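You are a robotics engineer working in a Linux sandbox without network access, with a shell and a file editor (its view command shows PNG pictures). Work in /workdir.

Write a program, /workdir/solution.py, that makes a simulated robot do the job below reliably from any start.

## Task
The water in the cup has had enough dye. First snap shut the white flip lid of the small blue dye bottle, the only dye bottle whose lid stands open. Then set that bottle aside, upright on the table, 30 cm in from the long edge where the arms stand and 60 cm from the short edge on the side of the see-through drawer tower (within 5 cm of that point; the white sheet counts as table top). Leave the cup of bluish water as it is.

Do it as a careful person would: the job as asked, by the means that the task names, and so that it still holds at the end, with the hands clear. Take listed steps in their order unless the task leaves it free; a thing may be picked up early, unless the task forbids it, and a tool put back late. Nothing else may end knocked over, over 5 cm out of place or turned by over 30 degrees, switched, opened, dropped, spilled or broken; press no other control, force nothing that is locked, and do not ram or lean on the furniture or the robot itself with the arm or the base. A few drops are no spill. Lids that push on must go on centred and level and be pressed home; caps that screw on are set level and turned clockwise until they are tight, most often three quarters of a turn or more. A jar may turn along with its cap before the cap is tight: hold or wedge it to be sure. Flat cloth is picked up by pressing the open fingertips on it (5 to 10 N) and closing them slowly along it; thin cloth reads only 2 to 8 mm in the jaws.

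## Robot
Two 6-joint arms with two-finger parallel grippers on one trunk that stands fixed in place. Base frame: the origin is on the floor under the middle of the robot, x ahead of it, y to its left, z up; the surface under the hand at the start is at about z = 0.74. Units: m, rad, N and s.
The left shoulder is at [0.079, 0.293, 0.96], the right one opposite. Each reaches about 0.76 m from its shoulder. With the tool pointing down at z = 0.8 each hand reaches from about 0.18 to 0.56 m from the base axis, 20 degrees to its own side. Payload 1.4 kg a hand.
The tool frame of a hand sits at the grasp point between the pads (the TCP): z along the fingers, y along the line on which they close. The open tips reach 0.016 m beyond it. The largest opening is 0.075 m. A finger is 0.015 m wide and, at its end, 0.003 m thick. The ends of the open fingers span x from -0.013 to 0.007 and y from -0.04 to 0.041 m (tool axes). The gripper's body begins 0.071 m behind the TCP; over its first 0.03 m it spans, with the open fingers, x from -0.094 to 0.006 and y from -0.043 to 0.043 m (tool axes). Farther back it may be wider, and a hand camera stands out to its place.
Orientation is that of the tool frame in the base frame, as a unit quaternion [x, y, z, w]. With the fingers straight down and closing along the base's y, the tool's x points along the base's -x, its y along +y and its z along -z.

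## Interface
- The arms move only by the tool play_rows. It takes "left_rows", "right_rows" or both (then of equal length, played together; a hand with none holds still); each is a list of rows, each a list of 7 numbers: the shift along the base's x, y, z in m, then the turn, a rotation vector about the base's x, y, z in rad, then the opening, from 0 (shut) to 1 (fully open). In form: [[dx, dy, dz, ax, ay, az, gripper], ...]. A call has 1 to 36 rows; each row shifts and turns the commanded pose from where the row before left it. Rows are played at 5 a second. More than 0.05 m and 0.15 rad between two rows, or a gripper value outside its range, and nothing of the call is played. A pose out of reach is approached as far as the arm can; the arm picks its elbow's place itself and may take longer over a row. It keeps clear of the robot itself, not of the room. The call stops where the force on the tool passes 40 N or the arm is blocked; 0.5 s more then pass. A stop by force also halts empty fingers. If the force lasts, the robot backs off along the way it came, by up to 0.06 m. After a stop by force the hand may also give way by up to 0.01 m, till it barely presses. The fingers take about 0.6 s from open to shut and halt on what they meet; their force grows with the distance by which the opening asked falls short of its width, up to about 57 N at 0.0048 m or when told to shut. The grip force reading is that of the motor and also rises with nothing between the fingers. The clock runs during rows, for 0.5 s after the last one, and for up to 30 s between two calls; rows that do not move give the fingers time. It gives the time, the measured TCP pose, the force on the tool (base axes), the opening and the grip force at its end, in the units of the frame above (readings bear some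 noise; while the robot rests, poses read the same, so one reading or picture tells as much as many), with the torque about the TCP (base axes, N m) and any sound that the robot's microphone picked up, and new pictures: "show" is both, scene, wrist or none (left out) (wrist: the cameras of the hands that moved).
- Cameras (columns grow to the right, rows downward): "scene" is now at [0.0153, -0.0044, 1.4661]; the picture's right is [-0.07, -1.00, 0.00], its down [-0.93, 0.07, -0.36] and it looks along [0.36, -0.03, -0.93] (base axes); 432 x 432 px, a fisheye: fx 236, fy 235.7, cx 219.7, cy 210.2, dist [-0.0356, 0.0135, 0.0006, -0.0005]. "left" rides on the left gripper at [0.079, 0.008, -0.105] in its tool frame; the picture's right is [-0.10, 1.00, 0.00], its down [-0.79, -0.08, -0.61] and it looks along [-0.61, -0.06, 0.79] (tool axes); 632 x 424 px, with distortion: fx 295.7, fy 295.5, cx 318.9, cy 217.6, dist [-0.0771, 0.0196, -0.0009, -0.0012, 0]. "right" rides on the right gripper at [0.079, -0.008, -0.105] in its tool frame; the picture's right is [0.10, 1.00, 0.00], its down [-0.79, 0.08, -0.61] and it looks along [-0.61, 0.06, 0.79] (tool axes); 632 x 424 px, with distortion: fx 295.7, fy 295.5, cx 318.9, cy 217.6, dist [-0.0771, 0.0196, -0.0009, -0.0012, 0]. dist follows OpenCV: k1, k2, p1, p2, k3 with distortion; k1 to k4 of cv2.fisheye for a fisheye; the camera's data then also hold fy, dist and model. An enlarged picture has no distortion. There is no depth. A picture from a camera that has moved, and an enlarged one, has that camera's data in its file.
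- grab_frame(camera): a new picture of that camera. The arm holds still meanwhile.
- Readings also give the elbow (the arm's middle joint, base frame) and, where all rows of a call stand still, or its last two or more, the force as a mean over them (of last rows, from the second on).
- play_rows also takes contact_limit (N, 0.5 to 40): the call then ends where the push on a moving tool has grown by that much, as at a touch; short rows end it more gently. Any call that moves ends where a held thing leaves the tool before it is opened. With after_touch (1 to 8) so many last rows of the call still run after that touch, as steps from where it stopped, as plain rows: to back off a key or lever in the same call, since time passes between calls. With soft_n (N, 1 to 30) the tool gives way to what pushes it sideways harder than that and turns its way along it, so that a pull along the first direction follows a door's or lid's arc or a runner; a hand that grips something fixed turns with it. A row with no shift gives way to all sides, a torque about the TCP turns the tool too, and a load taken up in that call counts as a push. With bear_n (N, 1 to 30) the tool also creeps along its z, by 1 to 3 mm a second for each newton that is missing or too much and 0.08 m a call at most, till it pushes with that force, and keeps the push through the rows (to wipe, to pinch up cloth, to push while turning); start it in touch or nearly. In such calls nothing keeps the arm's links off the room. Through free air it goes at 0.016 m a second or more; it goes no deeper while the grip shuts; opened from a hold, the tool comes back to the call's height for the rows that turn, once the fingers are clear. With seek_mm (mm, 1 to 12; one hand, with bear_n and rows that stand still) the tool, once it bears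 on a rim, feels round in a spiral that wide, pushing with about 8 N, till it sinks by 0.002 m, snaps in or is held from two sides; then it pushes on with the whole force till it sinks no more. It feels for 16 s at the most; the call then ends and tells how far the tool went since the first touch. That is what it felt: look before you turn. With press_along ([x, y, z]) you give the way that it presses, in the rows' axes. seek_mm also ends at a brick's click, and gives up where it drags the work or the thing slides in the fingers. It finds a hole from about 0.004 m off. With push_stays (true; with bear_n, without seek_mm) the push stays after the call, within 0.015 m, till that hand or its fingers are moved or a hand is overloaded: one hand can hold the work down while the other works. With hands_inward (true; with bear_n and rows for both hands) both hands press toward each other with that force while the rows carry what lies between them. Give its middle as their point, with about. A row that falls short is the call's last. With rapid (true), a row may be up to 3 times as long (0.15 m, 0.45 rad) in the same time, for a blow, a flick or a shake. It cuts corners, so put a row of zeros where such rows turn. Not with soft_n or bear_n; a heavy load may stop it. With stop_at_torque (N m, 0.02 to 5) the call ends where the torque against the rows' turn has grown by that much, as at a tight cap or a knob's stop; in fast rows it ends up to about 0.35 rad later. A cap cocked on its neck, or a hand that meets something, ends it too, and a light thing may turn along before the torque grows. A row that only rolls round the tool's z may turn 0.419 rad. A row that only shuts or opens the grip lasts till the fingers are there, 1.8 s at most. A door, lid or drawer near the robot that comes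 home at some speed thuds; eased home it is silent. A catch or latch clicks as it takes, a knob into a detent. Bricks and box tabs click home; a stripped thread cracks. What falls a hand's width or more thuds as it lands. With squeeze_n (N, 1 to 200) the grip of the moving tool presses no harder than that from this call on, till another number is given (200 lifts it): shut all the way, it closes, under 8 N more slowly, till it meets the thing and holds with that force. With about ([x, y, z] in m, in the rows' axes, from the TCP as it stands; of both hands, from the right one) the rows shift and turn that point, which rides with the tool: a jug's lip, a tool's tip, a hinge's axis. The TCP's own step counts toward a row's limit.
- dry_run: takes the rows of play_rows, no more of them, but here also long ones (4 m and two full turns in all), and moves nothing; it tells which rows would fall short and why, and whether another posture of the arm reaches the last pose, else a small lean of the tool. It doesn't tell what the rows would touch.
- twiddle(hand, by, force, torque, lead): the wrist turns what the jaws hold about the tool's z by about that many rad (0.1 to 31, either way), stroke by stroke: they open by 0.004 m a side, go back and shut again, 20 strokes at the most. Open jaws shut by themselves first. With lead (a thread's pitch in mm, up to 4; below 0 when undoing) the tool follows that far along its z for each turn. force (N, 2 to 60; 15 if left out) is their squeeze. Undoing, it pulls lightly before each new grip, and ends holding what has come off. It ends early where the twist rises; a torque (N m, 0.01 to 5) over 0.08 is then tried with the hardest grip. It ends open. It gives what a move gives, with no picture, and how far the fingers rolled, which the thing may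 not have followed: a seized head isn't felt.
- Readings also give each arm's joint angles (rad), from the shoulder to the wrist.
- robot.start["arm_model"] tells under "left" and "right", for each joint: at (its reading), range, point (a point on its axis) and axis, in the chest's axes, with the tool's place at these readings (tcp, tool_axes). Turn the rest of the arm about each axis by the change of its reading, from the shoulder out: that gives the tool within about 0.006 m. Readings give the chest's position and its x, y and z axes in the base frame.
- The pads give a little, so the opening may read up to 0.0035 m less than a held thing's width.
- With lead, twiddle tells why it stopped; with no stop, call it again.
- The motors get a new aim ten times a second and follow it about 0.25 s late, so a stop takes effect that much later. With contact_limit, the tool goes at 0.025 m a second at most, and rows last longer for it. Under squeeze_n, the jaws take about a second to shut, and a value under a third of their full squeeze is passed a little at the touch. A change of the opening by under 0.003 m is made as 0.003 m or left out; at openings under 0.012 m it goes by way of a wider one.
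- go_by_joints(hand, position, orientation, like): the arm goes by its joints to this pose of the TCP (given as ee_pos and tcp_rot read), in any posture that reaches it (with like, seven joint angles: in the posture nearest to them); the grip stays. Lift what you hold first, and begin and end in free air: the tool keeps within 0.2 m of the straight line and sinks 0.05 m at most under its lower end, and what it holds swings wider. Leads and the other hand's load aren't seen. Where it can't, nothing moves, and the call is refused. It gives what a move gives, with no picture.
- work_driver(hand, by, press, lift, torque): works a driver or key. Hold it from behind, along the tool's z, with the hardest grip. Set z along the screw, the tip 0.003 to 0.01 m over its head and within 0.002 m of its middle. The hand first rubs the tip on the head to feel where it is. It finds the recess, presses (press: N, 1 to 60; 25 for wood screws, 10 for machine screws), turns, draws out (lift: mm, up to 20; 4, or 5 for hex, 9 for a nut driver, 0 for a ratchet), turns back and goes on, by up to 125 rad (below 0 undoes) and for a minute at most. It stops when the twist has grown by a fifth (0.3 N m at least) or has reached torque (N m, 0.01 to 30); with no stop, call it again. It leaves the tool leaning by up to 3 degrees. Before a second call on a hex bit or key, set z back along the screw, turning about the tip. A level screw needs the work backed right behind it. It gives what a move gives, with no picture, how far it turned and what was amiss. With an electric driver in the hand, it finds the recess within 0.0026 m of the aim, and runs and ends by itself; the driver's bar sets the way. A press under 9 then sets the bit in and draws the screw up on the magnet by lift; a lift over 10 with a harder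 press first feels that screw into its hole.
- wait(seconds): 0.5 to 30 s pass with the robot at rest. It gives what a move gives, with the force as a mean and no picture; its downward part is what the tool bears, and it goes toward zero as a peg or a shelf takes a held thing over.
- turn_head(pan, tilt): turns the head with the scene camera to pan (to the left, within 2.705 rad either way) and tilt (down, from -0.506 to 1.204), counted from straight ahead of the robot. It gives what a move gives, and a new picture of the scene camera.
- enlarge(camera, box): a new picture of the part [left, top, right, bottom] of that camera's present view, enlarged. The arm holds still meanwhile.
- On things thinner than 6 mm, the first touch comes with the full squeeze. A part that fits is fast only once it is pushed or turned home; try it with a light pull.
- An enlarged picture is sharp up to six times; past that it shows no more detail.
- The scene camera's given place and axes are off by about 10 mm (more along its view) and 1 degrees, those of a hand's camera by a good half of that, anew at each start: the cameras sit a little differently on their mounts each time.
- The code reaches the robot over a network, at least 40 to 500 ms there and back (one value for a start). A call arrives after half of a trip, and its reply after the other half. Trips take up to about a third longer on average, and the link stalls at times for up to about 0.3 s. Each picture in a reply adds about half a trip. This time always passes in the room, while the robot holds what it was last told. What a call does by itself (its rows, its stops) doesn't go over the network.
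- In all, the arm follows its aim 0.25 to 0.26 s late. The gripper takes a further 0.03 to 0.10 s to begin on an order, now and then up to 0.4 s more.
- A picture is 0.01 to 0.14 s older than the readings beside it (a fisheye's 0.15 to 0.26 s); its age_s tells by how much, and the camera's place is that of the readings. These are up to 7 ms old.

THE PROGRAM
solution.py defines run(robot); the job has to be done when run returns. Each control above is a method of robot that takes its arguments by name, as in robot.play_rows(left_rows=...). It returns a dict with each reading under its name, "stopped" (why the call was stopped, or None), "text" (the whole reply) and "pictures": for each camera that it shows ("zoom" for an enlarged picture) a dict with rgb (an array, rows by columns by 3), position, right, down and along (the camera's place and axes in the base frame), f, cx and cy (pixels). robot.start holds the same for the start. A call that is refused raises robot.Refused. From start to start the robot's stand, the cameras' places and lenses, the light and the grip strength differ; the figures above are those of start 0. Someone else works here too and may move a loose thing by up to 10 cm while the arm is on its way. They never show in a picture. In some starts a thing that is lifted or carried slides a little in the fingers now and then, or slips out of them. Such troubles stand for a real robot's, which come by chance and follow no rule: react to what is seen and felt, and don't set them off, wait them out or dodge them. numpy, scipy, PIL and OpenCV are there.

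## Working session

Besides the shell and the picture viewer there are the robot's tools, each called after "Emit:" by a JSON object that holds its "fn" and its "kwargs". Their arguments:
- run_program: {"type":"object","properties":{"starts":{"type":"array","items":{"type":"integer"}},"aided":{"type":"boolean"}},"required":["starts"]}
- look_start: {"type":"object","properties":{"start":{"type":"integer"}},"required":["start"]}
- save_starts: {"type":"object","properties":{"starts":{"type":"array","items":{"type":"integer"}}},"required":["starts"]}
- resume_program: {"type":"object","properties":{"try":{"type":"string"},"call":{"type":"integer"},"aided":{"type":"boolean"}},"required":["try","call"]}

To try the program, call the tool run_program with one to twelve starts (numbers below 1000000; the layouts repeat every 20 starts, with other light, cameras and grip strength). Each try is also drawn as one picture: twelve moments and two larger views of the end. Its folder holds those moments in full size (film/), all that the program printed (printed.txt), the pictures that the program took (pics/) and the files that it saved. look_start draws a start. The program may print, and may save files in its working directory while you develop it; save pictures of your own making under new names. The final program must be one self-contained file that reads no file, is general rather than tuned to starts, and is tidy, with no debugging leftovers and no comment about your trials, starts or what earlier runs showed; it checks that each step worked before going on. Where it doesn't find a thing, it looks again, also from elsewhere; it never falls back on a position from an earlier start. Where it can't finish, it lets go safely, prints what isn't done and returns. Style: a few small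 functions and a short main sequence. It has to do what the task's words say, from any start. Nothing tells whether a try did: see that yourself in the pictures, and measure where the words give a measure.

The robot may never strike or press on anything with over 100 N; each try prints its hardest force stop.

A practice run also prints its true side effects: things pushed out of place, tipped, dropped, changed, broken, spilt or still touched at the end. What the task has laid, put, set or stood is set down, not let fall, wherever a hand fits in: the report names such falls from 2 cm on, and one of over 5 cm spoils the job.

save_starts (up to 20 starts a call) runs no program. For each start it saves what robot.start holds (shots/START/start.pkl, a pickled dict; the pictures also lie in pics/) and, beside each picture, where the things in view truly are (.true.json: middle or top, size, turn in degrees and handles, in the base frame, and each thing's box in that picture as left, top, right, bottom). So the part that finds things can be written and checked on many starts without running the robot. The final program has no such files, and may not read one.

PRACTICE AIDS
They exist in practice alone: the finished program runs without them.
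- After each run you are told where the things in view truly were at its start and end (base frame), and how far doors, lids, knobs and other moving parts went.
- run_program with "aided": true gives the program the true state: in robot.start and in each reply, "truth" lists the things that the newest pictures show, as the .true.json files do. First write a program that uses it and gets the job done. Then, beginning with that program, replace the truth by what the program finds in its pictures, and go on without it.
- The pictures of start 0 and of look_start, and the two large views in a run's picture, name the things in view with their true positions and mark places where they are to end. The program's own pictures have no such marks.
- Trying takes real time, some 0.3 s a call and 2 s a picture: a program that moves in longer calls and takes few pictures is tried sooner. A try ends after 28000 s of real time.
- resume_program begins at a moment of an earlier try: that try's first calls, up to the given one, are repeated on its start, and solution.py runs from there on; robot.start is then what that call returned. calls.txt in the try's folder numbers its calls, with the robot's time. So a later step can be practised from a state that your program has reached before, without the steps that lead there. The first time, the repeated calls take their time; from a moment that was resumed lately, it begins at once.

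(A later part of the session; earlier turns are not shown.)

```bash
cd /workdir && cat p3_hand.py dbg.py p4_job.py
```

```text
# ---------------------------------------------------------------- the robot

def zoom(robot, camera, view, point, half_height):
    """An enlarged picture round a point; half_height is in pixels of the plain view."""
    size = np.array(view['rgb'].shape[1::-1])
    half = size / size[1] * min(half_height, size[1] / 2 - 1)
    middle = np.clip(project(view, point), half, size - half)
    box = [int(edge) for edge in (*(middle - half), *(middle + half))]
    cam = dict(robot.enlarge(camera=camera, box=box)['pictures']['zoom'])
    cam['grey'] = cv2.GaussianBlur(np.log(cam['rgb'][..., :2].mean(2).astype(np.float32) + 25), (0, 0), 0.8)
    return cam


class Head:
    """The head camera, with the place where it expects the bottle and the goal that it has measured."""

    def __init__(self, robot):
        self.robot, self.expected, self.goal = robot, np.array([0.38, 0.0]), None

    def search(self):
        """Go over the table piece by piece. Gives the plain view and the bottle's pose in it."""
        pieces = [np.array([x, y]) for x in np.arange(0.35, 0.7, 0.15) for y in np.arange(-0.3, 0.5, 0.15)]
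        pieces.sort(key=lambda piece: np.linalg.norm(piece - self.expected))
        for pan in (0, -0.3):
            view = self.robot.turn_head(pan=pan, tilt=1.2)['pictures']['scene']
            for place in [self.expected, *pieces]:
                guess = np.r_[place, TABLE_Z + CAP_HEIGHT, 0, 0, HANDY_AZIMUTH, 0]
                cam = zoom(self.robot, 'scene', view, guess[:3] - 25 * MM * UP, 38)
                found = locate(cam, guess, 0.09, True), locate_lid(cam, locate(cam, guess, 0.09, False)[0])
                pose, share = max(found, key=lambda entry: entry[1])
                dprint('shut/open', [(round(q, 2), np.degrees(p[5:]).round()) for p, q in found])  # dbg
                note(None, cam, guess, pose, share, 0.09, True, ANY_WAY, view)  # dbg
                if share > 0.5 and has_blue_stripe(cam, pose):
                    return view, pose
        raise Failure('the blue dye bottle was not found standing on the table')

    def find_bottle(self):
        """The bottle's pose on the table. Its apparent size, when first seen, tells the table's distance."""
        view, pose = self.search()
        if self.goal is None:
            self.goal = goal_on_table(view, pose[2] - CAP_HEIGHT)
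        sight = pose[:3] - view['position']
        self.expected = (pose[:3] + sight * (self.goal[2] + CAP_HEIGHT - pose[2]) / sight[2])[:2]
        return np.r_[self.expected, TABLE_Z + CAP_HEIGHT, 0, 0, pose[5:]]


class Hand:
    """One arm. Places are those of the fingertips, as this arm reads them."""

    def __init__(self, robot, side):
        self.robot, self.side, self.reply = robot, side, robot.start
        self.home = np.array([0.24, 0.3 if side == 'left' else -0.46, 0.97])
        self.ready = np.array([0.34, 0.22 if side == 'left' else -0.1, 0.93])
        self.aim = self.tip, self.axes
        self.opening = 1.0
        self.clicked = False
        self.mount = np.zeros(3)    # error of the camera's given place, in tool axes

    def read(self, name):
        return np.array(self.reply[f'{self.side}_{name}'])

    @property
    def axes(self):
        return Rotation.from_quat(self.read('tcp_rot')).as_matrix()

    @property
    def tip(self):
        return self.read('ee_pos') + TIP * self.axes[:, 2]

    def rows(self, tip, axes, step):
        old_tip, old_axes = self.aim
        shift = tip - old_tip - TIP * (axes[:, 2] - old_axes[:, 2])
        turn = rotvec(axes @ old_axes.T)
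        n = int(np.clip(np.ceil(max(np.linalg.norm(shift) / step, np.linalg.norm(turn) / 0.12)), 1, 34))
        moving, still = [*(shift / n).tolist(), *(turn / n).tolist(), self.opening], [0] * 6 + [self.opening]
        return {self.side + '_rows': [moving] * n + [still] * 2}

    def move(self, tip, axes=None, step=30 * MM, **options):
        axes = self.aim[1] if axes is None else axes
        self.reply = self.robot.play_rows(**self.rows(tip, axes, step), **options)
        heard(self)  # dbg
        self.clicked |= 'click' in str(self.reply.get('heard'))
        fell_short = self.reply['stopped'] or 'out of reach' in self.reply['text']
        self.aim = (self.tip, self.axes) if fell_short else (tip, axes)
        if self.reply['stopped']:
            raise Failure(f"the {self.side} hand was stopped: {self.reply['stopped']}")

    def settle(self, tip, axes=None, step=10 * MM, within=1.5 * MM):
        """Move, then make up for what the soft joints fall short."""
        self.move(tip, axes, step)
        for _ in range(4):
            if within < np.linalg.norm(tip - self.tip) < 25 * MM:
                self.move(self.aim[0] + 0.8 * (tip - self.tip), step=step)
        if np.linalg.norm(tip - self.tip) > 8 * MM:
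            raise Failure(f'the {self.side} hand does not get to its place')

    def grip(self, opening):
        self.opening = opening
        self.move(self.aim[0], squeeze_n=15)

    def holds(self, width):
        return self.opening == 0 and abs(self.read('grip_width') - width) < 4 * MM

    def take(self, width):
        self.grip(0)
        if not self.holds(width):
            raise Failure(f'the {self.side} hand did not get hold of the bottle')

    def park(self):
        self.move(self.home, tool(0, 0))

    def picture(self, point, half_height):
        """An enlarged picture of what lies within half_height of a point."""
        view = self.robot.grab_frame(camera=self.side)['pictures'][self.side]
        cam = zoom(self.robot, self.side, view, point, half_height * view['f'] / np.linalg.norm(point - view['position']))
        cam['position'] = cam['position'] - self.axes @ self.mount
        return cam

    def calibrate(self, places):
        """Find the open fingertips in the hand's own picture, against the table."""
        found = []
        for place in places:
            self.move(np.array(place), tool(0, 0))
            found.append(finger_offset(self.picture(self.tip, 36 * MM), self.tip, self.axes, self.read('grip_width')))
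            dprint('calib', self.side, (found[-1][0] * 1000).round(1), round(found[-1][1], 2))  # dbg
            if found[-1][1] > 0.5:
                break
        self.mount = max(found, key=lambda entry: entry[1])[0]

    def look(self, guess, radius=15 * MM, with_lid=True, slack=ANY_WAY):
        """The bottle's pose as this hand reads places."""
        cam = self.picture(guess[:3] - 25 * MM * UP, 45 * MM + radius)
        pose, share = locate(cam, guess, radius, with_lid, slack)
        note(self, cam, guess, pose, share, radius, with_lid, slack)  # dbg
        if share < (0.22 if slack is SIDEWAYS else 0.4):
            raise Failure(f'the {self.side} hand does not see the bottle where it was')
        return pose

    def beside(self, pose, offset):
        """Where to send the tips to stand at an offset from the cap's top (mm; x toward the hinge, z up)."""
        return self.tip + tilt_of(pose).T @ (pose[:3] - self.tip) + rot(UP * pose[5]) @ np.array(offset) * MM


def turned(pose, azimuth, lean, roll=0):
    """Tool axes whose azimuth is counted from the bottle's hinge."""
    return tilt_of(pose) @ rot(UP * pose[5]) @ tool(azimuth, lean, roll)


import pickle
np.set_printoptions(precision=4,suppress=True,linewidth=200)
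DBG=[]
def dprint(*a):
    DBG.append(' '.join(str(x) for x in a));open('dbg.txt','a').write(DBG[-1]+'\n')
def draw(cam,x,with_lid=True,s=2):
    im=cv2.resize(cam['rgb'],None,fx=s,fy=s,interpolation=cv2.INTER_CUBIC);vis=visible(cam,x,with_lid);pts=outlines(cam,x)
    for k in vis:
        for u,v in project(cam,pts[k])[vis[k]]: cv2.circle(im,(int(round((u+.5)*s-.5)),int(round((v+.5)*s-.5))),1,(255,0,0),-1)
    u,v=(project(cam,x[:3]-tilt_of(x)[:,2]*0.025)*s).astype(int);r=int(0.055*cam['f']/np.linalg.norm(x[:3]-cam['position'])*s)
    return cv2.warpAffine(im,np.array([[200/r,0,200-u*200/r],[0,200/r,200-v*200/r]]),(400,400),flags=cv2.INTER_AREA)
def thing(r,name):
    for t in r.get('truth') or []:
        if t['name']==name:return t
def state(r):
    l=thing(r,'blue dye lid');b=thing(r,'blue dye bottle');c=thing(r,'plastic cup')
    return (l and l.get('now'),b and (b['centre'],b['tilt'],b['yaw']),c and (c['centre'][:2],c['yaw'])) if b else ''
LOG=[]
def note(hand,cam,guess,pose,share,radius,with_lid,slack,view=None):
    n=len(LOG);LOG.append(n)
    e=dict(side=hand.side if hand else 'scene',pic={k:v for k,v in cam.items() if k!='grey'},view=view,guess=guess,pose=pose,share=share,radius=radius,with_lid=with_lid,slack=slack,truth=hand and LAST[0].get('truth'),tip=hand and hand.tip,axes=hand and hand.axes)
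    cv2.imwrite(f'fit{n:03d}.jpg',draw(cam,pose,with_lid or not hand)[...,::-1])
    pickle.dump(e,open(f'look{n:03d}.pkl','wb'))
    dprint(n,e['side'],((hand.tip-pose[:3])@tilt_of(pose)@rot(UP*pose[5])*1000).round(1) if hand else '','at',(pose[:3]*1000).round(),np.degrees(pose[3:]).round(),round(share,2),state(LAST[0]) if hand else '')
KEYS=set()
def heard(h):
    if not KEYS: KEYS.update(h.reply)
    new={k:v for k,v in h.reply.items() if k not in KEYS and 'allow' not in k and 'so far' not in k}
    if new or h.reply['stopped']: dprint('  >>',h.side,h.reply['time'],new,h.reply['stopped'])
LAST=[{}]
def spy(robot):
    g=robot.grab_frame
    class R:
        def __getattr__(s,n): return getattr(robot,n)
        def grab_frame(s,**k):
            LAST[0]=g(**k);return LAST[0]
    return R()
# ---------------------------------------------------------------- the steps
LID_PATH = [(47, 0, -6), (24, 0, -2), (20, 0, 15), (10, 0, 16), (3, 0, 16)]
CARRY_LEAN, CARRY_HEIGHT = 36, 25 * MM


def holding(pose):
    """Tool axes that take the cap from above, leaning away from the lid's path."""
    return turned(pose, 180, np.interp(pose[0], [0.28, 0.44], [-34, -14]))


def closing(pose):
    """Tool axes that reach under the open lid, clear of the holding hand."""
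    return turned(pose, 205, np.interp(pose[0], [0.28, 0.44], [40, 60]), 90)


def hold_cap(hand, pose):
    """Steady the bottle by its cap, without bearing on the sheet."""
    hand.move(hand.beside(pose, (-25, -75, 35)), holding(pose))
    pose = hand.look(pose, 40 * MM)
    hand.settle(hand.beside(pose, (0, 0, 28)), holding(pose))
    for _ in range(3):
        pose = hand.look(pose, slack=SIDEWAYS)
        place = hand.beside(pose, (0, 0, -9))
        if np.linalg.norm(place - hand.tip) < 3 * MM:
            break
        hand.settle(place)
    hand.take(CAP_WIDTH)
    hand.settle(hand.tip + 3 * MM * UP)


def swing_lid(hand, pose):
    """Swing the lid over with the shut fingertips, from underneath to on top of it."""
    pose = hand.look(pose, 40 * MM, with_lid=False)
    hand.settle(hand.beside(pose, (55, 0, 5)), closing(pose))
    pose = hand.look(pose, with_lid=False)
    for offset in LID_PATH:
        hand.settle(hand.beside(pose, offset), step=4 * MM, within=2.5 * MM)
    return pose


def press_lid(hand, pose):
    """Press down in small steps till the catch clicks."""
    pose = hand.look(pose, 10 * MM, with_lid=False)
    hand.settle(hand.beside(pose, (-3, 0, 16)), step=4 * MM, within=2.5 * MM)
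    for _ in range(14):
        if not hand.clicked:
            hand.move(hand.aim[0] - 2.5 * MM * UP)
            dprint('press', hand.read('contact_force'), (hand.tip * 1000).round(1), ((hand.aim[0] - hand.tip) * 1000).round(1), state(hand.robot.grab_frame(camera='right')))  # dbg
    hand.move(hand.tip + 12 * MM * UP, step=4 * MM)
    if not hand.clicked:
        raise Failure('the lid does not click shut')


def shut_lid(head, left, right):
    pose = head.find_bottle()
    right.opening = 0
    right.move(right.ready, tool(0, 10))
    right.move(right.beside(pose, (60, 15, 40)), closing(pose))
    if pose[6] > AJAR:
        hold_cap(left, pose)
    pose = swing_lid(right, pose)
    withdraw(left)
    press_lid(right, pose)


def take_body(hand, pose, axes):
    """Take the standing bottle by its label. Gives its pose as the hand reads it."""
    def place(back):
        return hand.beside(pose, (0, 0, -41)) + axes[:, 2] * (8 * MM - back)

    hand.move(hand.ready, tool(0, 10))
    hand.move(place(0.13), axes)
    pose = hand.look(pose, 40 * MM)
    hand.settle(place(0.06), tilt_of(pose) @ axes)
    for _ in range(3):
        pose = hand.look(pose)
        if np.linalg.norm(place(0) - hand.tip) < 4 * MM:
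            break
        hand.settle(place(0))
    hand.take(BODY_WIDTH)
    return pose


def set_down(hand, floor):
    """Lower the bottle till it stops sinking, with the fingertips at about the given height."""
    hand.move(np.r_[hand.aim[0][:2], floor + 3 * MM], step=4 * MM)
    for _ in range(6):
        before = hand.tip[2]
        hand.move(hand.aim[0] - 2.5 * MM * UP)
        dprint('  step', ((hand.tip[2] - floor) * 1000).round(1), hand.read('contact_force'))  # dbg
        if hand.tip[2] < floor + (3 * MM if before - hand.tip[2] < 0.8 * MM else -1 * MM):
            break


def carry(hand, pose, way):
    """Take the bottle along a level way and stand it there."""
    middle = pose[:3] + way / 2
    pose = take_body(hand, pose, tool(np.degrees(np.arctan2(middle[1] + 0.3, middle[0] - 0.06)), CARRY_LEAN))
    start, slid = hand.tip, 0
    try:
        hand.settle(start + CARRY_HEIGHT * UP, within=3 * MM)
        hand.settle(start + CARRY_HEIGHT * UP + way, step=12 * MM, within=3 * MM)
        unslid = np.r_[pose[:3] + hand.tip - start, pose[3:]]
        slid = np.clip(unslid[2] - hand.look(unslid, 25 * MM)[2], 0, CARRY_HEIGHT)
    finally:
        if hand.holds(BODY_WIDTH):
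            set_down(hand, start[2] + slid)


def set_aside(head, left, right):
    for _ in range(3):
        pose = head.find_bottle()
        way = np.r_[head.goal[:2] - pose[:2], 0]
        dprint('way', (way * 1000).round())  # dbg
        if np.linalg.norm(way) < 20 * MM:
            return
        carry(right, pose, way)
        withdraw(right)
        head.expected = head.goal[:2]
    raise Failure('the bottle does not stand at its place')


def withdraw(hand):
    """Let go, draw the fingers back and up, and park."""
    if np.linalg.norm(hand.tip - hand.home) < 30 * MM:
        return
    if hand.read('grip_width') > 10 * MM:
        hand.grip(1)
    rise = TABLE_Z + 0.11 - hand.tip[2]
    if rise > 0:
        hand.move(hand.tip + rise * (UP - hand.axes[:, 2] * [1, 1, 0]), step=10 * MM)
    hand.move(hand.ready, tool(0, 10))
    hand.opening = 1
    hand.park()


def attempt(step, head, left, right):
    """Do a step, starting it afresh where it goes wrong."""
    for _ in range(4):
        try:
            step(head, left, right)
            return True
        except (Failure, head.robot.Refused) as trouble:
            print(trouble)
        finally:
            withdraw(left)
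            withdraw(right)
    return False


def run(robot):
    robot = spy(robot)  # dbg
    head, left, right = Head(robot), Hand(robot, 'left'), Hand(robot, 'right')
    left.calibrate([left.home, (0.3, 0.25, 0.93)])
    right.calibrate([(0.36, -0.08, 0.93), (0.4, -0.15, 0.93)])
    left.park()
    right.park()
    if not attempt(shut_lid, head, left, right):
        print('Not done: the lid is not shut and the bottle is not set aside.')
    elif not attempt(set_aside, head, left, right):
        print('Not done: the lid is shut, but the bottle is not set aside.')
```

Emit:
{"fn": "run_program", "kwargs": {"starts": [18,19,11,13,16,17], "aided": true}}

```text
start 18: the program ran to its end; ended at 172 s after 106 calls; force stops 0; side effects: none; picture: runs/019_start18/film.png
truly, at the start (base frame, m): blue dye lid middle [0.35, 0.049, 0.816], turned to 150.0 degrees (shut 0.0, open 165.0); blue dye bottle middle [0.372, 0.06, 0.775], turned 118.0 degrees; table middle top [0.59, 0.145, 0.74], turned 90.0 degrees; bottle cap middle [0.372, 0.06, 0.805], turned 118.0 degrees; small measuring spoon middle [0.418, 0.241, 0.745], turned 58.0 degrees; plastic cup middle [0.461, 0.128, 0.764], turned 90.0 degrees; poster board middle [0.486, 0.144, 0.74], its own corners [[0.664, -0.135, 0.74], [0.664, 0.423, 0.74], [0.309, 0.424, 0.74], [0.308, -0.134, 0.74]], 100% lying open; rose scent vial middle [0.352, -0.006, 0.768], turned 115.0 degrees; big measuring spoon middle [0.495, 0.232, 0.751], turned 12.0 degrees; vial cap middle [0.375, -0.3, 0.746], turned 90.0 degrees; lamp head middle [0.546, 0.43, 1.025], turned to 0.2 degrees (shut 0.0, open 45.0); red dye lid middle [0.35, 0.505, 0.815], turned to -0.0 degrees (shut 0.0, open 165.0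); bottle cap middle [0.35, 0.505, 0.805], turned 78.0 degrees; red dye bottle middle [0.35, 0.505, 0.774], turned 78.0 degrees; citric acid tub lid middle [0.352, -0.445, 0.824], turned 100.0 degrees; citric acid tub middle [0.352, -0.445, 0.784], turned 100.0 degrees
truly, at the end (base frame, m): blue dye lid middle [0.599, -0.026, 0.816], turned to -0.0 degrees (shut 0.0, open 165.0); blue dye bottle middle [0.599, -0.026, 0.775], turned 122.0 degrees; table middle top [0.59, 0.145, 0.74], turned 90.0 degrees; citric acid tub lid middle [0.352, -0.445, 0.824], turned 100.0 degrees; baking soda tub lid middle [0.358, -0.555, 0.824], turned 110.0 degrees; citric acid tub middle [0.352, -0.445, 0.784], turned 100.0 degrees; baking soda tub middle [0.358, -0.555, 0.784], turned 110.0 degrees; small measuring spoon middle [0.418, 0.241, 0.745], turned 58.0 degrees; vial cap middle [0.375, -0.3, 0.746], turned 90.0 degrees; lamp head middle [0.546, 0.43, 1.025], turned to 0.2 degrees (shut 0.0, open 45.0); glass mixing bowl middle [0.515, -0.435, 0.783], turned 90.0 degrees; plastic cup middle [0.463, 0.128, 0.764], turned 98.0 degrees; big measuring spoon middle [0.495, 0.232, 0.751], turned 12.0 degrees; green dye lid middle [0.35, 0.609, 0.815], turned to -0.0 degrees (shut 0.0, open 165.0); poster board middle [0.486, 0.144, 0.74], its own corners [[0.664, -0.135, 0.74], [0.664, 0.423, 0.74], [0.309, 0.424, 0.74], [0.308, -0.134, 0.74]], 100% lying open; rose scent vial middle [0.352, -0.006, 0.768], turned 115.0 degrees
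truly, parts that move: blue dye lid turns from 0 (shut) to 165 (open) degrees: 150 at the start, -0 to 150.1 on the way, -0 at the end; lamp head turns from 0 (shut) to 45 (open) degrees: 0.2 at the start, 0.2 to 0.2 on the way, 0.2 at the end; red dye lid turns from 0 (shut) to 165 (open) degrees: -0 at the start, -0 to -0 on the way, -0 at the end; yellow dye lid turns from 0 (shut) to 165 (open) degrees: -0 at the start, -0 to -0 on the way, -0 at the end; green dye lid turns from 0 (shut) to 165 (open) degrees: -0 at the start, -0 to -0 on the way, -0 at the end

start 19: the program ran to its end; ended at 196 s after 91 calls; force stops 0; side effects: none; picture: runs/019_start19/film.png
truly, at the start (base frame, m): blue dye lid middle [0.35, 0.049, 0.816], turned to 150.0 degrees (shut 0.0, open 165.0); blue dye bottle middle [0.372, 0.06, 0.775], turned 118.0 degrees; table middle top [0.59, 0.145, 0.74], turned 90.0 degrees; bottle cap middle [0.372, 0.06, 0.805], turned 118.0 degrees; rose scent vial middle [0.352, -0.006, 0.768], turned 115.0 degrees; small measuring spoon middle [0.418, 0.241, 0.745], turned 58.0 degrees; plastic cup middle [0.461, 0.128, 0.764], turned 90.0 degrees; poster board middle [0.486, 0.144, 0.74], its own corners [[0.664, -0.135, 0.74], [0.664, 0.423, 0.74], [0.309, 0.424, 0.74], [0.308, -0.134, 0.74]], 100% lying open; big measuring spoon middle [0.495, 0.232, 0.751], turned 12.0 degrees; vial cap middle [0.375, -0.3, 0.746], turned 90.0 degrees; lamp head middle [0.546, 0.43, 1.025], turned to 0.2 degrees (shut 0.0, open 45.0); red dye bottle middle [0.35, 0.505, 0.774], turned 78.0 degrees; citric acid tub lid middle [0.352, -0.445, 0.824], turned 100.0 degrees; citric acid tub middle [0.352, -0.445, 0.784], turned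 100.0 degrees; glass mixing bowl middle [0.515, -0.435, 0.783], turned 90.0 degrees; stir stick middle [0.71, 0.04, 0.741], turned -110.0 degrees
truly, at the end (base frame, m): blue dye lid middle [0.6, -0.018, 0.816], turned to -0.0 degrees (shut 0.0, open 165.0); blue dye bottle middle [0.6, -0.018, 0.775], turned 122.0 degrees; table middle top [0.59, 0.145, 0.74], turned 90.0 degrees; citric acid tub lid middle [0.352, -0.445, 0.824], turned 100.0 degrees; baking soda tub lid middle [0.358, -0.555, 0.824], turned 110.0 degrees; citric acid tub middle [0.352, -0.445, 0.784], turned 100.0 degrees; baking soda tub middle [0.358, -0.555, 0.784], turned 110.0 degrees; small measuring spoon middle [0.418, 0.241, 0.745], turned 58.0 degrees; vial cap middle [0.375, -0.3, 0.746], turned 90.0 degrees; lamp head middle [0.546, 0.43, 1.025], turned to 0.2 degrees (shut 0.0, open 45.0); glass mixing bowl middle [0.515, -0.435, 0.783], turned 90.0 degrees; yellow dye bottle middle [0.358, 0.557, 0.774], turned 87.0 degrees; plastic cup middle [0.461, 0.128, 0.764], turned 96.0 degrees; big measuring spoon middle [0.495, 0.232, 0.751], turned 12.0 degrees; green dye lid middle [0.35, 0.609, 0.815], turned to -0.0 degrees (shut 0.0, open 165.0); poster board middle [0.486, 0.144, 0.74], its own corners [[0.664, -0.135, 0.74], [0.664, 0.423, 0.74], [0.309, 0.424, 0.74], [0.308, -0.134, 0.74]], 100% lying open
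truly, parts that move: blue dye lid turns from 0 (shut) to 165 (open) degrees: 150 at the start, -0 to 150.1 on the way, -0 at the end; lamp head turns from 0 (shut) to 45 (open) degrees: 0.2 at the start, 0.2 to 0.2 on the way, 0.2 at the end; red dye lid turns from 0 (shut) to 165 (open) degrees: -0 at the start, -0 to -0 on the way, -0 at the end; yellow dye lid turns from 0 (shut) to 165 (open) degrees: -0 at the start, -0 to -0 on the way, -0 at the end; green dye lid turns from 0 (shut) to 165 (open) degrees: -0 at the start, -0 to -0 on the way, -0 at the end

start 11: the program ran to its end; ended at 166 s after 91 calls; force stops 0; side effects: none; picture: runs/019_start11/film.png
truly, at the start (base frame, m): blue dye lid middle [0.35, 0.049, 0.816], turned to 150.0 degrees (shut 0.0, open 165.0); blue dye bottle middle [0.372, 0.06, 0.775], turned 118.0 degrees; table middle top [0.59, 0.145, 0.74], turned 90.0 degrees; rose scent vial middle [0.352, -0.006, 0.768], turned 115.0 degrees; bottle cap middle [0.372, 0.06, 0.805], turned 118.0 degrees; plastic cup middle [0.461, 0.128, 0.764], turned 90.0 degrees; small measuring spoon middle [0.418, 0.241, 0.745], turned 58.0 degrees; vial cap middle [0.375, -0.3, 0.746], turned 90.0 degrees; poster board middle [0.486, 0.144, 0.74], its own corners [[0.664, -0.135, 0.74], [0.664, 0.423, 0.74], [0.309, 0.424, 0.74], [0.308, -0.134, 0.74]], 100% lying open; big measuring spoon middle [0.495, 0.232, 0.751], turned 12.0 degrees; lamp head middle [0.546, 0.43, 1.025], turned to 0.2 degrees (shut 0.0, open 45.0); citric acid tub lid middle [0.352, -0.445, 0.824], turned 100.0 degrees; citric acid tub middle [0.352, -0.445, 0.784], turned 100.0 degrees; red dye bottle middle [0.35, 0.505, 0.774],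 turned 78.0 degrees; glass mixing bowl middle [0.515, -0.435, 0.783], turned 90.0 degrees
truly, at the end (base frame, m): blue dye lid middle [0.604, -0.03, 0.816], turned to -0.0 degrees (shut 0.0, open 165.0); blue dye bottle middle [0.603, -0.03, 0.775], turned 118.0 degrees; table middle top [0.59, 0.145, 0.74], turned 90.0 degrees; citric acid tub lid middle [0.352, -0.445, 0.824], turned 100.0 degrees; baking soda tub lid middle [0.358, -0.555, 0.824], turned 110.0 degrees; citric acid tub middle [0.352, -0.445, 0.784], turned 100.0 degrees; baking soda tub middle [0.358, -0.555, 0.784], turned 110.0 degrees; small measuring spoon middle [0.418, 0.241, 0.745], turned 58.0 degrees; vial cap middle [0.375, -0.3, 0.746], turned 90.0 degrees; lamp head middle [0.546, 0.43, 1.025], turned to 0.2 degrees (shut 0.0, open 45.0); glass mixing bowl middle [0.515, -0.435, 0.783], turned 90.0 degrees; plastic cup middle [0.462, 0.129, 0.764], turned 109.0 degrees; big measuring spoon middle [0.495, 0.232, 0.751], turned 12.0 degrees; green dye lid middle [0.35, 0.609, 0.815], turned to -0.0 degrees (shut 0.0, open 165.0); poster board middle [0.486, 0.144, 0.74], its own corners [[0.664, -0.135, 0.74], [0.664, 0.423, 0.74], [0.309, 0.424, 0.74], [0.308, -0.134, 0.74]], 100% lying open; green dye bottle middle [0.35, 0.609, 0.774], turned 96.0 degrees
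truly, parts that move: blue dye lid turns from 0 (shut) to 165 (open) degrees: 150 at the start, -0 to 150 on the way, -0 at the end; lamp head turns from 0 (shut) to 45 (open) degrees: 0.2 at the start, 0.2 to 0.2 on the way, 0.2 at the end; red dye lid turns from 0 (shut) to 165 (open) degrees: -0 at the start, -0 to -0 on the way, -0 at the end; yellow dye lid turns from 0 (shut) to 165 (open) degrees: -0 at the start, -0 to -0 on the way, -0 at the end; green dye lid turns from 0 (shut) to 165 (open) degrees: -0 at the start, -0 to -0 on the way, -0 at the end

start 13: the program ran to its end; ended at 183 s after 93 calls; force stops 0; side effects: none; picture: runs/019_start13/film.png
truly, at the start (base frame, m): blue dye lid middle [0.35, 0.049, 0.816], turned to 150.0 degrees (shut 0.0, open 165.0); blue dye bottle middle [0.372, 0.06, 0.775], turned 118.0 degrees; table middle top [0.59, 0.145, 0.74], turned 90.0 degrees; rose scent vial middle [0.352, -0.006, 0.768], turned 115.0 degrees; bottle cap middle [0.372, 0.06, 0.805], turned 118.0 degrees; vial cap middle [0.375, -0.3, 0.746], turned 90.0 degrees; plastic cup middle [0.461, 0.128, 0.764], turned 90.0 degrees; small measuring spoon middle [0.418, 0.241, 0.745], turned 58.0 degrees; poster board middle [0.486, 0.144, 0.74], its own corners [[0.664, -0.135, 0.74], [0.664, 0.423, 0.74], [0.309, 0.424, 0.74], [0.308, -0.134, 0.74]], 100% lying open; big measuring spoon middle [0.495, 0.232, 0.751], turned 12.0 degrees; lamp head middle [0.546, 0.43, 1.025], turned to 0.2 degrees (shut 0.0, open 45.0); red dye lid middle [0.35, 0.505, 0.815], turned to -0.0 degrees (shut 0.0, open 165.0); bottle cap middle [0.35, 0.505, 0.805], turned 78.0 degrees; citric acid tub middle [0.352, -0.445,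 0.784], turned 100.0 degrees; red dye bottle middle [0.35, 0.505, 0.774], turned 78.0 degrees; glass mixing bowl middle [0.515, -0.435, 0.783], turned 90.0 degrees
truly, at the end (base frame, m): blue dye lid middle [0.598, -0.013, 0.816], turned to -0.0 degrees (shut 0.0, open 165.0); blue dye bottle middle [0.598, -0.013, 0.775], turned 132.0 degrees; table middle top [0.59, 0.145, 0.74], turned 90.0 degrees; citric acid tub lid middle [0.352, -0.445, 0.824], turned 100.0 degrees; baking soda tub lid middle [0.358, -0.555, 0.824], turned 110.0 degrees; citric acid tub middle [0.352, -0.445, 0.784], turned 100.0 degrees; baking soda tub middle [0.358, -0.555, 0.784], turned 110.0 degrees; small measuring spoon middle [0.418, 0.241, 0.745], turned 58.0 degrees; vial cap middle [0.375, -0.3, 0.746], turned 90.0 degrees; lamp head middle [0.546, 0.43, 1.025], turned to 0.2 degrees (shut 0.0, open 45.0); glass mixing bowl middle [0.515, -0.435, 0.783], turned 90.0 degrees; yellow dye bottle middle [0.358, 0.557, 0.774], turned 87.0 degrees; plastic cup middle [0.462, 0.128, 0.764], turned 83.0 degrees; big measuring spoon middle [0.495, 0.232, 0.751], turned 12.0 degrees; green dye lid middle [0.35, 0.609, 0.815], turned to -0.0 degrees (shut 0.0, open 165.0); poster board middle [0.486, 0.144, 0.74], its own corners [[0.664, -0.135, 0.74], [0.664, 0.423, 0.74], [0.309, 0.424, 0.74], [0.308, -0.134, 0.74]], 100% lying open
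truly, parts that move: blue dye lid turns from 0 (shut) to 165 (open) degrees: 150 at the start, -0 to 150 on the way, -0 at the end; lamp head turns from 0 (shut) to 45 (open) degrees: 0.2 at the start, 0.2 to 0.2 on the way, 0.2 at the end; red dye lid turns from 0 (shut) to 165 (open) degrees: -0 at the start, -0 to -0 on the way, -0 at the end; yellow dye lid turns from 0 (shut) to 165 (open) degrees: -0 at the start, -0 to -0 on the way, -0 at the end; green dye lid turns from 0 (shut) to 165 (open) degrees: -0 at the start, -0 to -0 on the way, -0 at the end

start 16: the program ran to its end; ended at 172 s after 90 calls; force stops 0; side effects: none; picture: runs/019_start16/film.png
truly, at the start (base frame, m): blue dye lid middle [0.35, 0.049, 0.816], turned to 150.0 degrees (shut 0.0, open 165.0); blue dye bottle middle [0.372, 0.06, 0.775], turned 118.0 degrees; table middle top [0.59, 0.145, 0.74], turned 90.0 degrees; bottle cap middle [0.372, 0.06, 0.805], turned 118.0 degrees; plastic cup middle [0.461, 0.128, 0.764], turned 90.0 degrees; small measuring spoon middle [0.418, 0.241, 0.745], turned 58.0 degrees; poster board middle [0.486, 0.144, 0.74], its own corners [[0.664, -0.135, 0.74], [0.664, 0.423, 0.74], [0.309, 0.424, 0.74], [0.308, -0.134, 0.74]], 100% lying open; rose scent vial middle [0.352, -0.006, 0.768], turned 115.0 degrees; big measuring spoon middle [0.495, 0.232, 0.751], turned 12.0 degrees; vial cap middle [0.375, -0.3, 0.746], turned 90.0 degrees; lamp head middle [0.546, 0.43, 1.025], turned to 0.2 degrees (shut 0.0, open 45.0); citric acid tub lid middle [0.352, -0.445, 0.824], turned 100.0 degrees; red dye bottle middle [0.35, 0.505, 0.774], turned 78.0 degrees; citric acid tub middle [0.352, -0.445, 0.784], turned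 100.0 degrees; stir stick middle [0.71, 0.04, 0.741], turned -110.0 degrees; glass mixing bowl middle [0.515, -0.435, 0.783], turned 90.0 degrees
truly, at the end (base frame, m): blue dye lid middle [0.597, -0.014, 0.816], turned to -0.0 degrees (shut 0.0, open 165.0); blue dye bottle middle [0.597, -0.015, 0.775], turned 119.0 degrees; table middle top [0.59, 0.145, 0.74], turned 90.0 degrees; citric acid tub lid middle [0.352, -0.445, 0.824], turned 100.0 degrees; baking soda tub lid middle [0.358, -0.555, 0.824], turned 110.0 degrees; citric acid tub middle [0.352, -0.445, 0.784], turned 100.0 degrees; baking soda tub middle [0.358, -0.555, 0.784], turned 110.0 degrees; small measuring spoon middle [0.418, 0.241, 0.745], turned 58.0 degrees; vial cap middle [0.375, -0.3, 0.746], turned 90.0 degrees; lamp head middle [0.546, 0.43, 1.025], turned to 0.2 degrees (shut 0.0, open 45.0); glass mixing bowl middle [0.515, -0.435, 0.783], turned 90.0 degrees; plastic cup middle [0.462, 0.131, 0.764], turned 155.0 degrees; yellow dye bottle middle [0.358, 0.557, 0.774], turned 87.0 degrees; big measuring spoon middle [0.495, 0.232, 0.751], turned 12.0 degrees; green dye lid middle [0.35, 0.609, 0.815], turned to -0.0 degrees (shut 0.0, open 165.0); poster board middle [0.486, 0.144, 0.74], its own corners [[0.664, -0.135, 0.74], [0.664, 0.423, 0.74], [0.309, 0.424, 0.74], [0.308, -0.134, 0.74]], 100% lying open
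truly, parts that move: blue dye lid turns from 0 (shut) to 165 (open) degrees: 150 at the start, -0 to 150 on the way, -0 at the end; lamp head turns from 0 (shut) to 45 (open) degrees: 0.2 at the start, 0.2 to 0.2 on the way, 0.2 at the end; red dye lid turns from 0 (shut) to 165 (open) degrees: -0 at the start, -0 to -0 on the way, -0 at the end; yellow dye lid turns from 0 (shut) to 165 (open) degrees: -0 at the start, -0 to -0 on the way, -0 at the end; green dye lid turns from 0 (shut) to 165 (open) degrees: -0 at the start, -0 to -0 on the way, -0 at the end

start 17: the program ran to its end; ended at 177 s after 86 calls; force stops 0; side effects: none; picture: runs/019_start17/film.png
truly, at the start (base frame, m): blue dye lid middle [0.35, 0.049, 0.816], turned to 150.0 degrees (shut 0.0, open 165.0); blue dye bottle middle [0.372, 0.06, 0.775], turned 118.0 degrees; table middle top [0.59, 0.145, 0.74], turned 90.0 degrees; bottle cap middle [0.372, 0.06, 0.805], turned 118.0 degrees; rose scent vial middle [0.352, -0.006, 0.768], turned 115.0 degrees; vial cap middle [0.375, -0.3, 0.746], turned 90.0 degrees; plastic cup middle [0.461, 0.128, 0.764], turned 90.0 degrees; small measuring spoon middle [0.418, 0.241, 0.745], turned 58.0 degrees; poster board middle [0.486, 0.144, 0.74], its own corners [[0.664, -0.135, 0.74], [0.664, 0.423, 0.74], [0.309, 0.424, 0.74], [0.308, -0.134, 0.74]], 100% lying open; citric acid tub lid middle [0.352, -0.445, 0.824], turned 100.0 degrees; big measuring spoon middle [0.495, 0.232, 0.751], turned 12.0 degrees; citric acid tub middle [0.352, -0.445, 0.784], turned 100.0 degrees; glass mixing bowl middle [0.515, -0.435, 0.783], turned 90.0 degrees; lamp head middle [0.546, 0.43, 1.025], turned to 0.2 degrees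 (shut 0.0, open 45.0); red dye bottle middle [0.35, 0.505, 0.774], turned 78.0 degrees; baking soda tub lid middle [0.358, -0.555, 0.824], turned 110.0 degrees
truly, at the end (base frame, m): blue dye lid middle [0.607, -0.046, 0.816], turned to -0.0 degrees (shut 0.0, open 165.0); blue dye bottle middle [0.607, -0.046, 0.775], turned 116.0 degrees; table middle top [0.59, 0.145, 0.74], turned 90.0 degrees; citric acid tub lid middle [0.352, -0.445, 0.824], turned 100.0 degrees; baking soda tub lid middle [0.358, -0.555, 0.824], turned 110.0 degrees; citric acid tub middle [0.352, -0.445, 0.784], turned 100.0 degrees; baking soda tub middle [0.358, -0.555, 0.784], turned 110.0 degrees; small measuring spoon middle [0.418, 0.241, 0.745], turned 58.0 degrees; vial cap middle [0.375, -0.3, 0.746], turned 90.0 degrees; lamp head middle [0.546, 0.43, 1.025], turned to 0.2 degrees (shut 0.0, open 45.0); glass mixing bowl middle [0.515, -0.435, 0.783], turned 90.0 degrees; yellow dye bottle middle [0.358, 0.557, 0.774], turned 87.0 degrees; plastic cup middle [0.462, 0.128, 0.764], turned 111.0 degrees; big measuring spoon middle [0.495, 0.232, 0.751], turned 12.0 degrees; green dye lid middle [0.35, 0.609, 0.815], turned to -0.0 degrees (shut 0.0, open 165.0); poster board middle [0.486, 0.145, 0.74], its own corners [[0.664, -0.135, 0.74], [0.664, 0.423, 0.74], [0.309, 0.424, 0.74], [0.308, -0.134, 0.74]], 100% lying open
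truly, parts that move: blue dye lid turns from 0 (shut) to 165 (open) degrees: 150 at the start, -0 to 150.1 on the way, -0 at the end; lamp head turns from 0 (shut) to 45 (open) degrees: 0.2 at the start, 0.2 to 0.2 on the way, 0.2 at the end; red dye lid turns from 0 (shut) to 165 (open) degrees: -0 at the start, -0 to -0 on the way, -0 at the end; yellow dye lid turns from 0 (shut) to 165 (open) degrees: -0 at the start, -0 to -0 on the way, -0 at the end; green dye lid turns from 0 (shut) to 165 (open) degrees: -0 at the start, -0 to -0 on the way, -0 at the end
```

```bash
cd /workdir && cat runs/019_start16/dbg.txt | cut -c1-260; echo; cat runs/019_start16/printed.txt; echo ----; cat runs/019_start17/dbg.txt | cut -c1-260; echo; for s in 18 19 11 13 17; do echo $s; cat runs/019_start$s/printed.txt; done
```

```text
calib left [0.6 1.9 1.8] 0.69
calib right [ 4.7 -0.7  0.2] 0.6
shut/open [(np.float32(0.58), array([210., -15.])), (np.float32(0.65), array([208., 150.]))]
0 scene  at [370.  69. 802.] [  1.   0. 208. 150.] 0.65 
blueness [ 0.15 -0.05]
table 0.75 0.42 -1.5 0.285 -0.593
1 left [-30.7 -87.2  41.3] at [371.  55. 809.] [  0.  -3. 207. 148.] 0.66 (150.0, ([0.372, 0.06, 0.775], 0, 118.0), ([0.461, 0.128], 90.0))
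2 left [-0.5 -3.4 27. ] at [370.  52. 808.] [  0.  -3. 208. 148.] 0.46 (150.0, ([0.372, 0.06, 0.775], 0, 118.0), ([0.461, 0.128], 90.0))
3 left [-0.2 -0.2 -8. ] at [369.  52. 807.] [  0.  -3. 208. 148.] 0.42 (150.0, ([0.372, 0.06, 0.775], 0, 118.0), ([0.461, 0.128], 90.0))
4 right [58.7 12.6 31.5] at [371.  69. 826.] [  2.  -1. 208. 150.] 0.68 (150.0, ([0.371, 0.061, 0.776], 0, 118.0), ([0.461, 0.129], 90.0))
5 right [53.1  0.3  3.9] at [369.  68. 827.] [  2.  -1. 208. 150.] 0.62 (150.0, ([0.371, 0.061, 0.776], 0, 118.0), ([0.461, 0.128], 101.0))
6 right [ 5.6 -2.4 21.3] at [372.  67. 823.] [  2.  -1. 208. 150.] 0.59 (43.1, ([0.372, 0.061, 0.775], 0, 118.0), ([0.461, 0.128], 114.0))
  >> right 89.0 {'heard': 'click'} None
press [-2.4  0.   1.9] [372.9  68.1 836.6] [ 1.2 -0.9 -2.9] (-0.0, ([0.374, 0.06, 0.775], 0, 128.0), ([0.461, 0.129], 114.0))
shut/open [(np.float32(0.69), array([210.,   1.])), (np.float32(0.39), array([192., 178.]))]
7 scene  at [379.  70. 788.] [  0.   1. 210.   1.] 0.69 
blueness [ 0.13 -0.06]
way [223. -78.   0.]
8 right [79.3 10.1 52.4] at [378.  76. 821.] [  1.   1. 210.   6.] 0.63 (-0.0, ([0.374, 0.06, 0.775], 0, 128.0), ([0.462, 0.13], 140.0))
9 right [23.   2.3 -1.7] at [373.  69. 822.] [  2.  -1. 210.   1.] 0.65 (-0.0, ([0.374, 0.06, 0.775], 0, 128.0), ([0.462, 0.131], 153.0))
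10 right [ -5.8  -0.9 -47.8] at [371.  67. 822.] [  2.  -2. 210.  -3.] 0.71 (-0.0, ([0.374, 0.06, 0.775], 0, 128.0), ([0.462, 0.131], 155.0))
11 right [ -8.1  -1.6 -27.5] at [597.  -7. 829.] [  1.  -1. 210.  -0.] 0.8 (-0.0, ([0.594, -0.013, 0.784], 1, 125.0), ([0.462, 0.131], 155.0))
  step 6.4 [-0.7  0.8  0.5]
  step 4.9 [-1.5  0.4  2.3]
  step 2.2 [-1.2 -0.1  0.7]
  step -0.5 [-2.  -0.6  1.3]
  step -2.2 [1.9 1.2 1.5]
shut/open [(np.float32(0.67), array([210.,  -0.])), (np.float32(0.46), array([181., 179.]))]
12 scene  at [598. -11. 799.] [  1.   2. 210.  -0.] 0.67 
blueness [ 0.24 -0.06]
way [-0.  2.  0.]

----
calib left [  5.   -0.6 -11.1] 0.61
calib right [-5.  -4.7  1. ] 0.59
shut/open [(np.float32(0.63), array([210., -14.])), (np.float32(0.68), array([209., 152.]))]
0 scene  at [392.  68. 825.] [ -0.  -1. 209. 152.] 0.68 
blueness [ 0.18 -0.09]
table 0.78 0.41 0.0 0.312 -0.632
1 left [-48.8 -76.3  35.9] at [373.  59. 811.] [  1.   1. 210. 149.] 0.79 (150.0, ([0.372, 0.06, 0.775], 0, 118.0), ([0.461, 0.128], 90.0))
2 left [-1.8  3.2 31.2] at [370.  60. 810.] [  1.   1. 210. 149.] 0.41 (150.0, ([0.372, 0.06, 0.775], 0, 118.0), ([0.461, 0.128], 90.0))
3 left [ 0.2  1.3 -8.9] at [372.  61. 811.] [  1.   1. 211. 149.] 0.46 (150.0, ([0.372, 0.06, 0.775], 0, 118.0), ([0.461, 0.128], 90.0))
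4 right [46.8 13.2 48.9] at [381.  60. 803.] [ -0.   4. 209. 152.] 0.7 (150.0, ([0.371, 0.061, 0.776], 1, 118.0), ([0.461, 0.127], 94.0))
5 right [51.9  0.7  4.7] at [382.  59. 803.] [ -0.   4. 209. 152.] 0.62 (150.0, ([0.371, 0.06, 0.776], 1, 118.0), ([0.461, 0.127], 98.0))
6 right [ 3.4  2.3 16.5] at [381.  62. 805.] [ -1.   3. 209. 152.] 0.61 (27.1, ([0.372, 0.061, 0.775], 0, 118.0), ([0.461, 0.127], 98.0))
  >> right 95.0 {'heard': 'click'} None
shut/open [(np.float32(0.76), array([210.,  -1.])), (np.float32(0.51), array([195., 173.]))]
7 scene  at [395.  70. 820.] [ -1.  -0. 210.  -1.] 0.76 
blueness [ 0.19 -0.08]
way [ 230. -101.    0.]
8 right [54.   2.1 65.5] at [379.  55. 808.] [ -1.   1. 210.   2.] 0.68 (-0.0, ([0.371, 0.061, 0.775], 0, 119.0), ([0.461, 0.127], 97.0))
9 right [31.3  5.2  1.1] at [380.  58. 809.] [ -2.   2. 210.   3.] 0.67 (-0.0, ([0.371, 0.061, 0.775], 0, 119.0), ([0.461, 0.127], 97.0))
10 right [ -5.6   3.1 -48.2] at [378.  61. 811.] [ -1.   1. 210.   5.] 0.59 (-0.0, ([0.371, 0.061, 0.775], 0, 119.0), ([0.461, 0.127], 97.0))
11 right [-10.5  -0.9 -46. ] at [608. -42. 839.] [ -2.   1. 210.   3.] 0.68 (-0.0, ([0.605, -0.045, 0.805], 1, 116.0), ([0.462, 0.128], 111.0))
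  step 8.9 [0.1 0.2 0.7]
  step 5.1 [0.1 0.7 1.7]
  step 3.5 [-0.2  0.8  1.9]
  step 0.2 [0.1 0.3 0.7]
  step -1.8 [-0.4 -0.3  1.1]
shut/open [(np.float32(0.75), array([210.,   0.])), (np.float32(0.74), array([172.,  56.]))]
12 scene  at [631. -39. 833.] [  0.  -0. 210.   0.] 0.75 
blueness [ 0.28 -0.1 ]
way [-18.   7.   0.]

18
19
11
13
17
```

```bash
cd /workdir && cat runs/019_start16/calls.txt | cut -c1-200
```

```text
1 2.4 s play_rows
2 2.6 s grab_frame
3 2.9 s enlarge
4 5.6 s play_rows
5 5.8 s grab_frame
6 6.1 s enlarge
7 8.1 s play_rows
8 12.0 s play_rows
9 13.5 s turn_head
10 13.8 s enlarge
11 24.6 s play_rows
12 27.5 s play_rows
13 30.3 s play_rows
14 30.4 s grab_frame
15 30.8 s enlarge
16 36.9 s play_rows
17 38.2 s play_rows
18 39.5 s play_rows
19 40.8 s play_rows
20 41.2 s grab_frame
21 41.5 s enlarge
22 44.4 s play_rows
23 45.7 s play_rows
24 45.9 s grab_frame
25 46.2 s enlarge
26 52.0 s play_rows
27 53.3 s play_rows
28 53.5 s grab_frame
29 53.9 s enlarge
30 57.8 s play_rows
31 59.1 s play_rows
32 59.3 s grab_frame
33 59.6 s enlarge
34 63.9 s play_rows
35 66.2 s play_rows
36 68.3 s play_rows
37 69.9 s play_rows
38 71.6 s play_rows
39 73.1 s play_rows
40 74.8 s play_rows
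41 77.1 s play_rows
42 79.7 s play_rows
43 81.8 s play_rows
44 82.0 s grab_frame
45 82.3 s enlarge
46 86.4 s play_rows
47 87.7 s play_rows
48 89.0 s play_rows
49 89.2 s grab_frame
50 91.2 s play_rows
51 92.6 s play_rows
52 95.7 s play_rows
53 99.4 s play_rows
54 100.6 s turn_head
55 100.9 s enlarge
56 109.6 s play_rows
57 112.1 s play_rows
58 112.3 s grab_frame
59 112.6 s enlarge
60 117.7 s play_rows
61 119.0 s play_rows
62 120.3 s play_rows
63 121.7 s play_rows
64 123.0 s play_rows
65 123.2 s grab_frame
66 123.5 s enlarge
67 128.6 s play_rows
68 129.9 s play_rows
69 130.2 s grab_frame
70 130.5 s enlarge
71 137.3 s play_rows
72 139.0 s play_rows
73 140.5 s play_rows
74 145.6 s play_rows
75 146.9 s play_rows
76 148.3 s play_rows
77 148.5 s grab_frame
78 148.8 s enlarge
79 152.8 s play_rows
80 154.2 s play_rows
81 155.5 s play_rows
82 156.8 s play_rows
83 158.1 s play_rows
84 159.4 s play_rows
85 161.2 s play_rows
86 163.9 s play_rows
87 166.8 s play_rows
88 170.5 s play_rows
89 171.7 s turn_head
90 172.0 s enlarge
```

```bash
cd /workdir && for d in runs/017_* runs/018_* runs/019_*; do echo -n "$d presses: $(grep -c '^press' $d/dbg.txt)  "; grep '^press' $d/dbg.txt | tail -1 | cut -c1-70; echo; done | grep -v '^$'; grep -h 'shut/open' runs/019_*/dbg.txt | sed 's/np.float32//g; s/array//g'; cat t19.py; cat lib.py
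```

```text
runs/017_start0 presses: 1  press [-1.5 -2.3  1.3] [321.8  68.5 836.6] [ 1.8  0.1 -1.7] (-0.0, ([0
runs/017_start1 presses: 2  press [-1.4 -0.8  1.6] [328.5  13.3 824.1] [ 0.2  0.5 -0.6] (-0.0, ([0
runs/017_start2 presses: 3  press [0.  1.3 2. ] [370.8  67.6 836.2] [-1.4 -2.1 -3.6] (-0.0, ([0.37
runs/017_start3 presses: 2  press [-0.9 -1.8  2.6] [326.6  63.4 825.8] [ 1.1  0.6 -1.7] (-0.0, ([0
runs/017_start4 presses: 1  press [-1.1 -1.   2.1] [329.8  11.2 819.4] [1.2 1.9 0.2] (-0.0, ([0.32
runs/017_start6 presses: 2  press [-0.8 -1.5  0.9] [326.7  14.9 824.8] [ 1.7  1.3 -0.3] (-0.0, ([0
runs/018_start10 presses: 0  
runs/018_start12 presses: 1  press [-1.1 -1.2  1.5] [376.4  69.3 834.2] [ 1.2 -0.2 -3.5] (-0.0, ([0
runs/018_start13 presses: 1  press [-1.7 -0.4  1.4] [375.6  64.4 833.7] [ 0.4  0.4 -2.1] (-0.0, ([0
runs/018_start14 presses: 3  press [-1.6 -2.2  2.9] [374.6  66.7 826.9] [ 2.8 -0.4 -3.1] (-0.0, ([0
runs/018_start15 presses: 5  press [-1.  -0.4  1.4] [368.5  70.5 831.3] [ 1. -1. -3.] (-0.0, ([0.37
runs/018_start16 presses: 0  
runs/018_start17 presses: 7  press [ 0.2 -0.8  1.8] [397.4  73.8 812.9] [ 0.2  0.9 -3.9] (-0.0, ([0
runs/018_start5 presses: 1  press [-1.8  0.   1.6] [376.4  64.2 826.5] [ 0.8 -0.2 -3.1] (-0.0, ([0
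runs/018_start7 presses: 1  press [-2.  -0.8  2.2] [372.2  67.5 836. ] [ 1.8 -0.3 -2.5] (-0.0, ([0
runs/018_start9 presses: 0  
runs/019_start11 presses: 1  press [-3.  -1.   1.5] [378.2  68.  828.4] [ 2.6 -0.5 -4.1] (-0.0, ([0
runs/019_start13 presses: 2  press [-2.4 -0.7  1.5] [373.8  66.7 831.5] [ 1.2 -0.8 -2.1] (-0.0, ([0
runs/019_start16 presses: 1  press [-2.4  0.   1.9] [372.9  68.1 836.6] [ 1.2 -0.9 -2.9] (-0.0, ([0
runs/019_start17 presses: 0  
runs/019_start18 presses: 3  press [-1.   0.9  2.2] [382.5  62.8 818.2] [-2.1 -1.7 -5.5] (-0.0, ([0
runs/019_start19 presses: 1  press [-1.7 -1.9  1.9] [379.1  64.7 821.7] [ 1.1 -1.1 -1.7] (-0.0, ([0
shut/open [((0.55), ([210.,  -1.])), ((0.66), ([208., 152.]))]
shut/open [((0.72), ([210.,  -4.])), ((0.49), ([189., 173.]))]
shut/open [((0.74), ([210.,  -3.])), ((0.74), ([276.,   2.]))]
shut/open [((0.56), ([210., -13.])), ((0.64), ([207., 152.]))]
shut/open [((0.69), ([210.,  -1.])), ((0.48), ([191., 175.]))]
shut/open [((0.68), ([210.,  -4.])), ((0.46), ([180., 176.]))]
shut/open [((0.58), ([210., -15.])), ((0.65), ([208., 150.]))]
shut/open [((0.69), ([210.,   1.])), ((0.39), ([192., 178.]))]
shut/open [((0.67), ([210.,  -0.])), ((0.46), ([181., 179.]))]
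shut/open [((0.63), ([210., -14.])), ((0.68), ([209., 152.]))]
shut/open [((0.76), ([210.,  -1.])), ((0.51), ([195., 173.]))]
shut/open [((0.75), ([210.,   0.])), ((0.74), ([172.,  56.]))]
shut/open [((0.53), ([210.,   1.])), ((0.65), ([208., 152.]))]
shut/open [((0.67), ([210.,  -1.])), ((0.46), ([192., 175.]))]
shut/open [((0.74), ([210.,  -1.])), ((0.47), ([181., 175.]))]
shut/open [((0.56), ([210.,  -1.])), ((0.68), ([208., 151.]))]
shut/open [((0.73), ([210.,  -3.])), ((0.54), ([197., 148.]))]
shut/open [((0.68), ([210.,  -1.])), ((0.64), ([174.,  48.]))]
exec(open('lib.py').read())
from multiprocessing import Pool
def one(f):
    e=load(f)
    if e['side']!='scene':return None
    cam,guess=e['pic'],e['guess']
    found = locate(cam, guess, 0.09, True), locate_lid(cam, locate(cam, guess, 0.09, False)[0])
    p,s=max(found,key=lambda x:x[1])
    return f"{f[5:-4]} old {(e['pose'][:3]*1000).round()} {np.degrees(e['pose'][5:]).round()} {e['share']:.2f} new {(p[:3]*1000).round()} {np.degrees(p[3:]).round()} {found[0][1]:.2f} {found[1][1]:.2f}"
if __name__=='__main__':
    for r in Pool(2).map(one,sorted(glob.glob('runs/018_*/look*.pkl'))):
        if r:print(r)
exec(open('p1_geom.py').read()+open('p2_vis.py').read()+open('p3_hand.py').read()+open('dbg.py').read()+open('p4_job.py').read())
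import time,glob
from sheet import sheet
dprint=print
def prep(c):
    c=dict(c);c['grey']=cv2.GaussianBlur(np.log(c['rgb'][..., :2].mean(2).astype(np.float32) + 25), (0, 0), 0.8);return c
def load(f):
    e=pickle.load(open(f,'rb'));e['pic']=prep(e['pic']);return e
```

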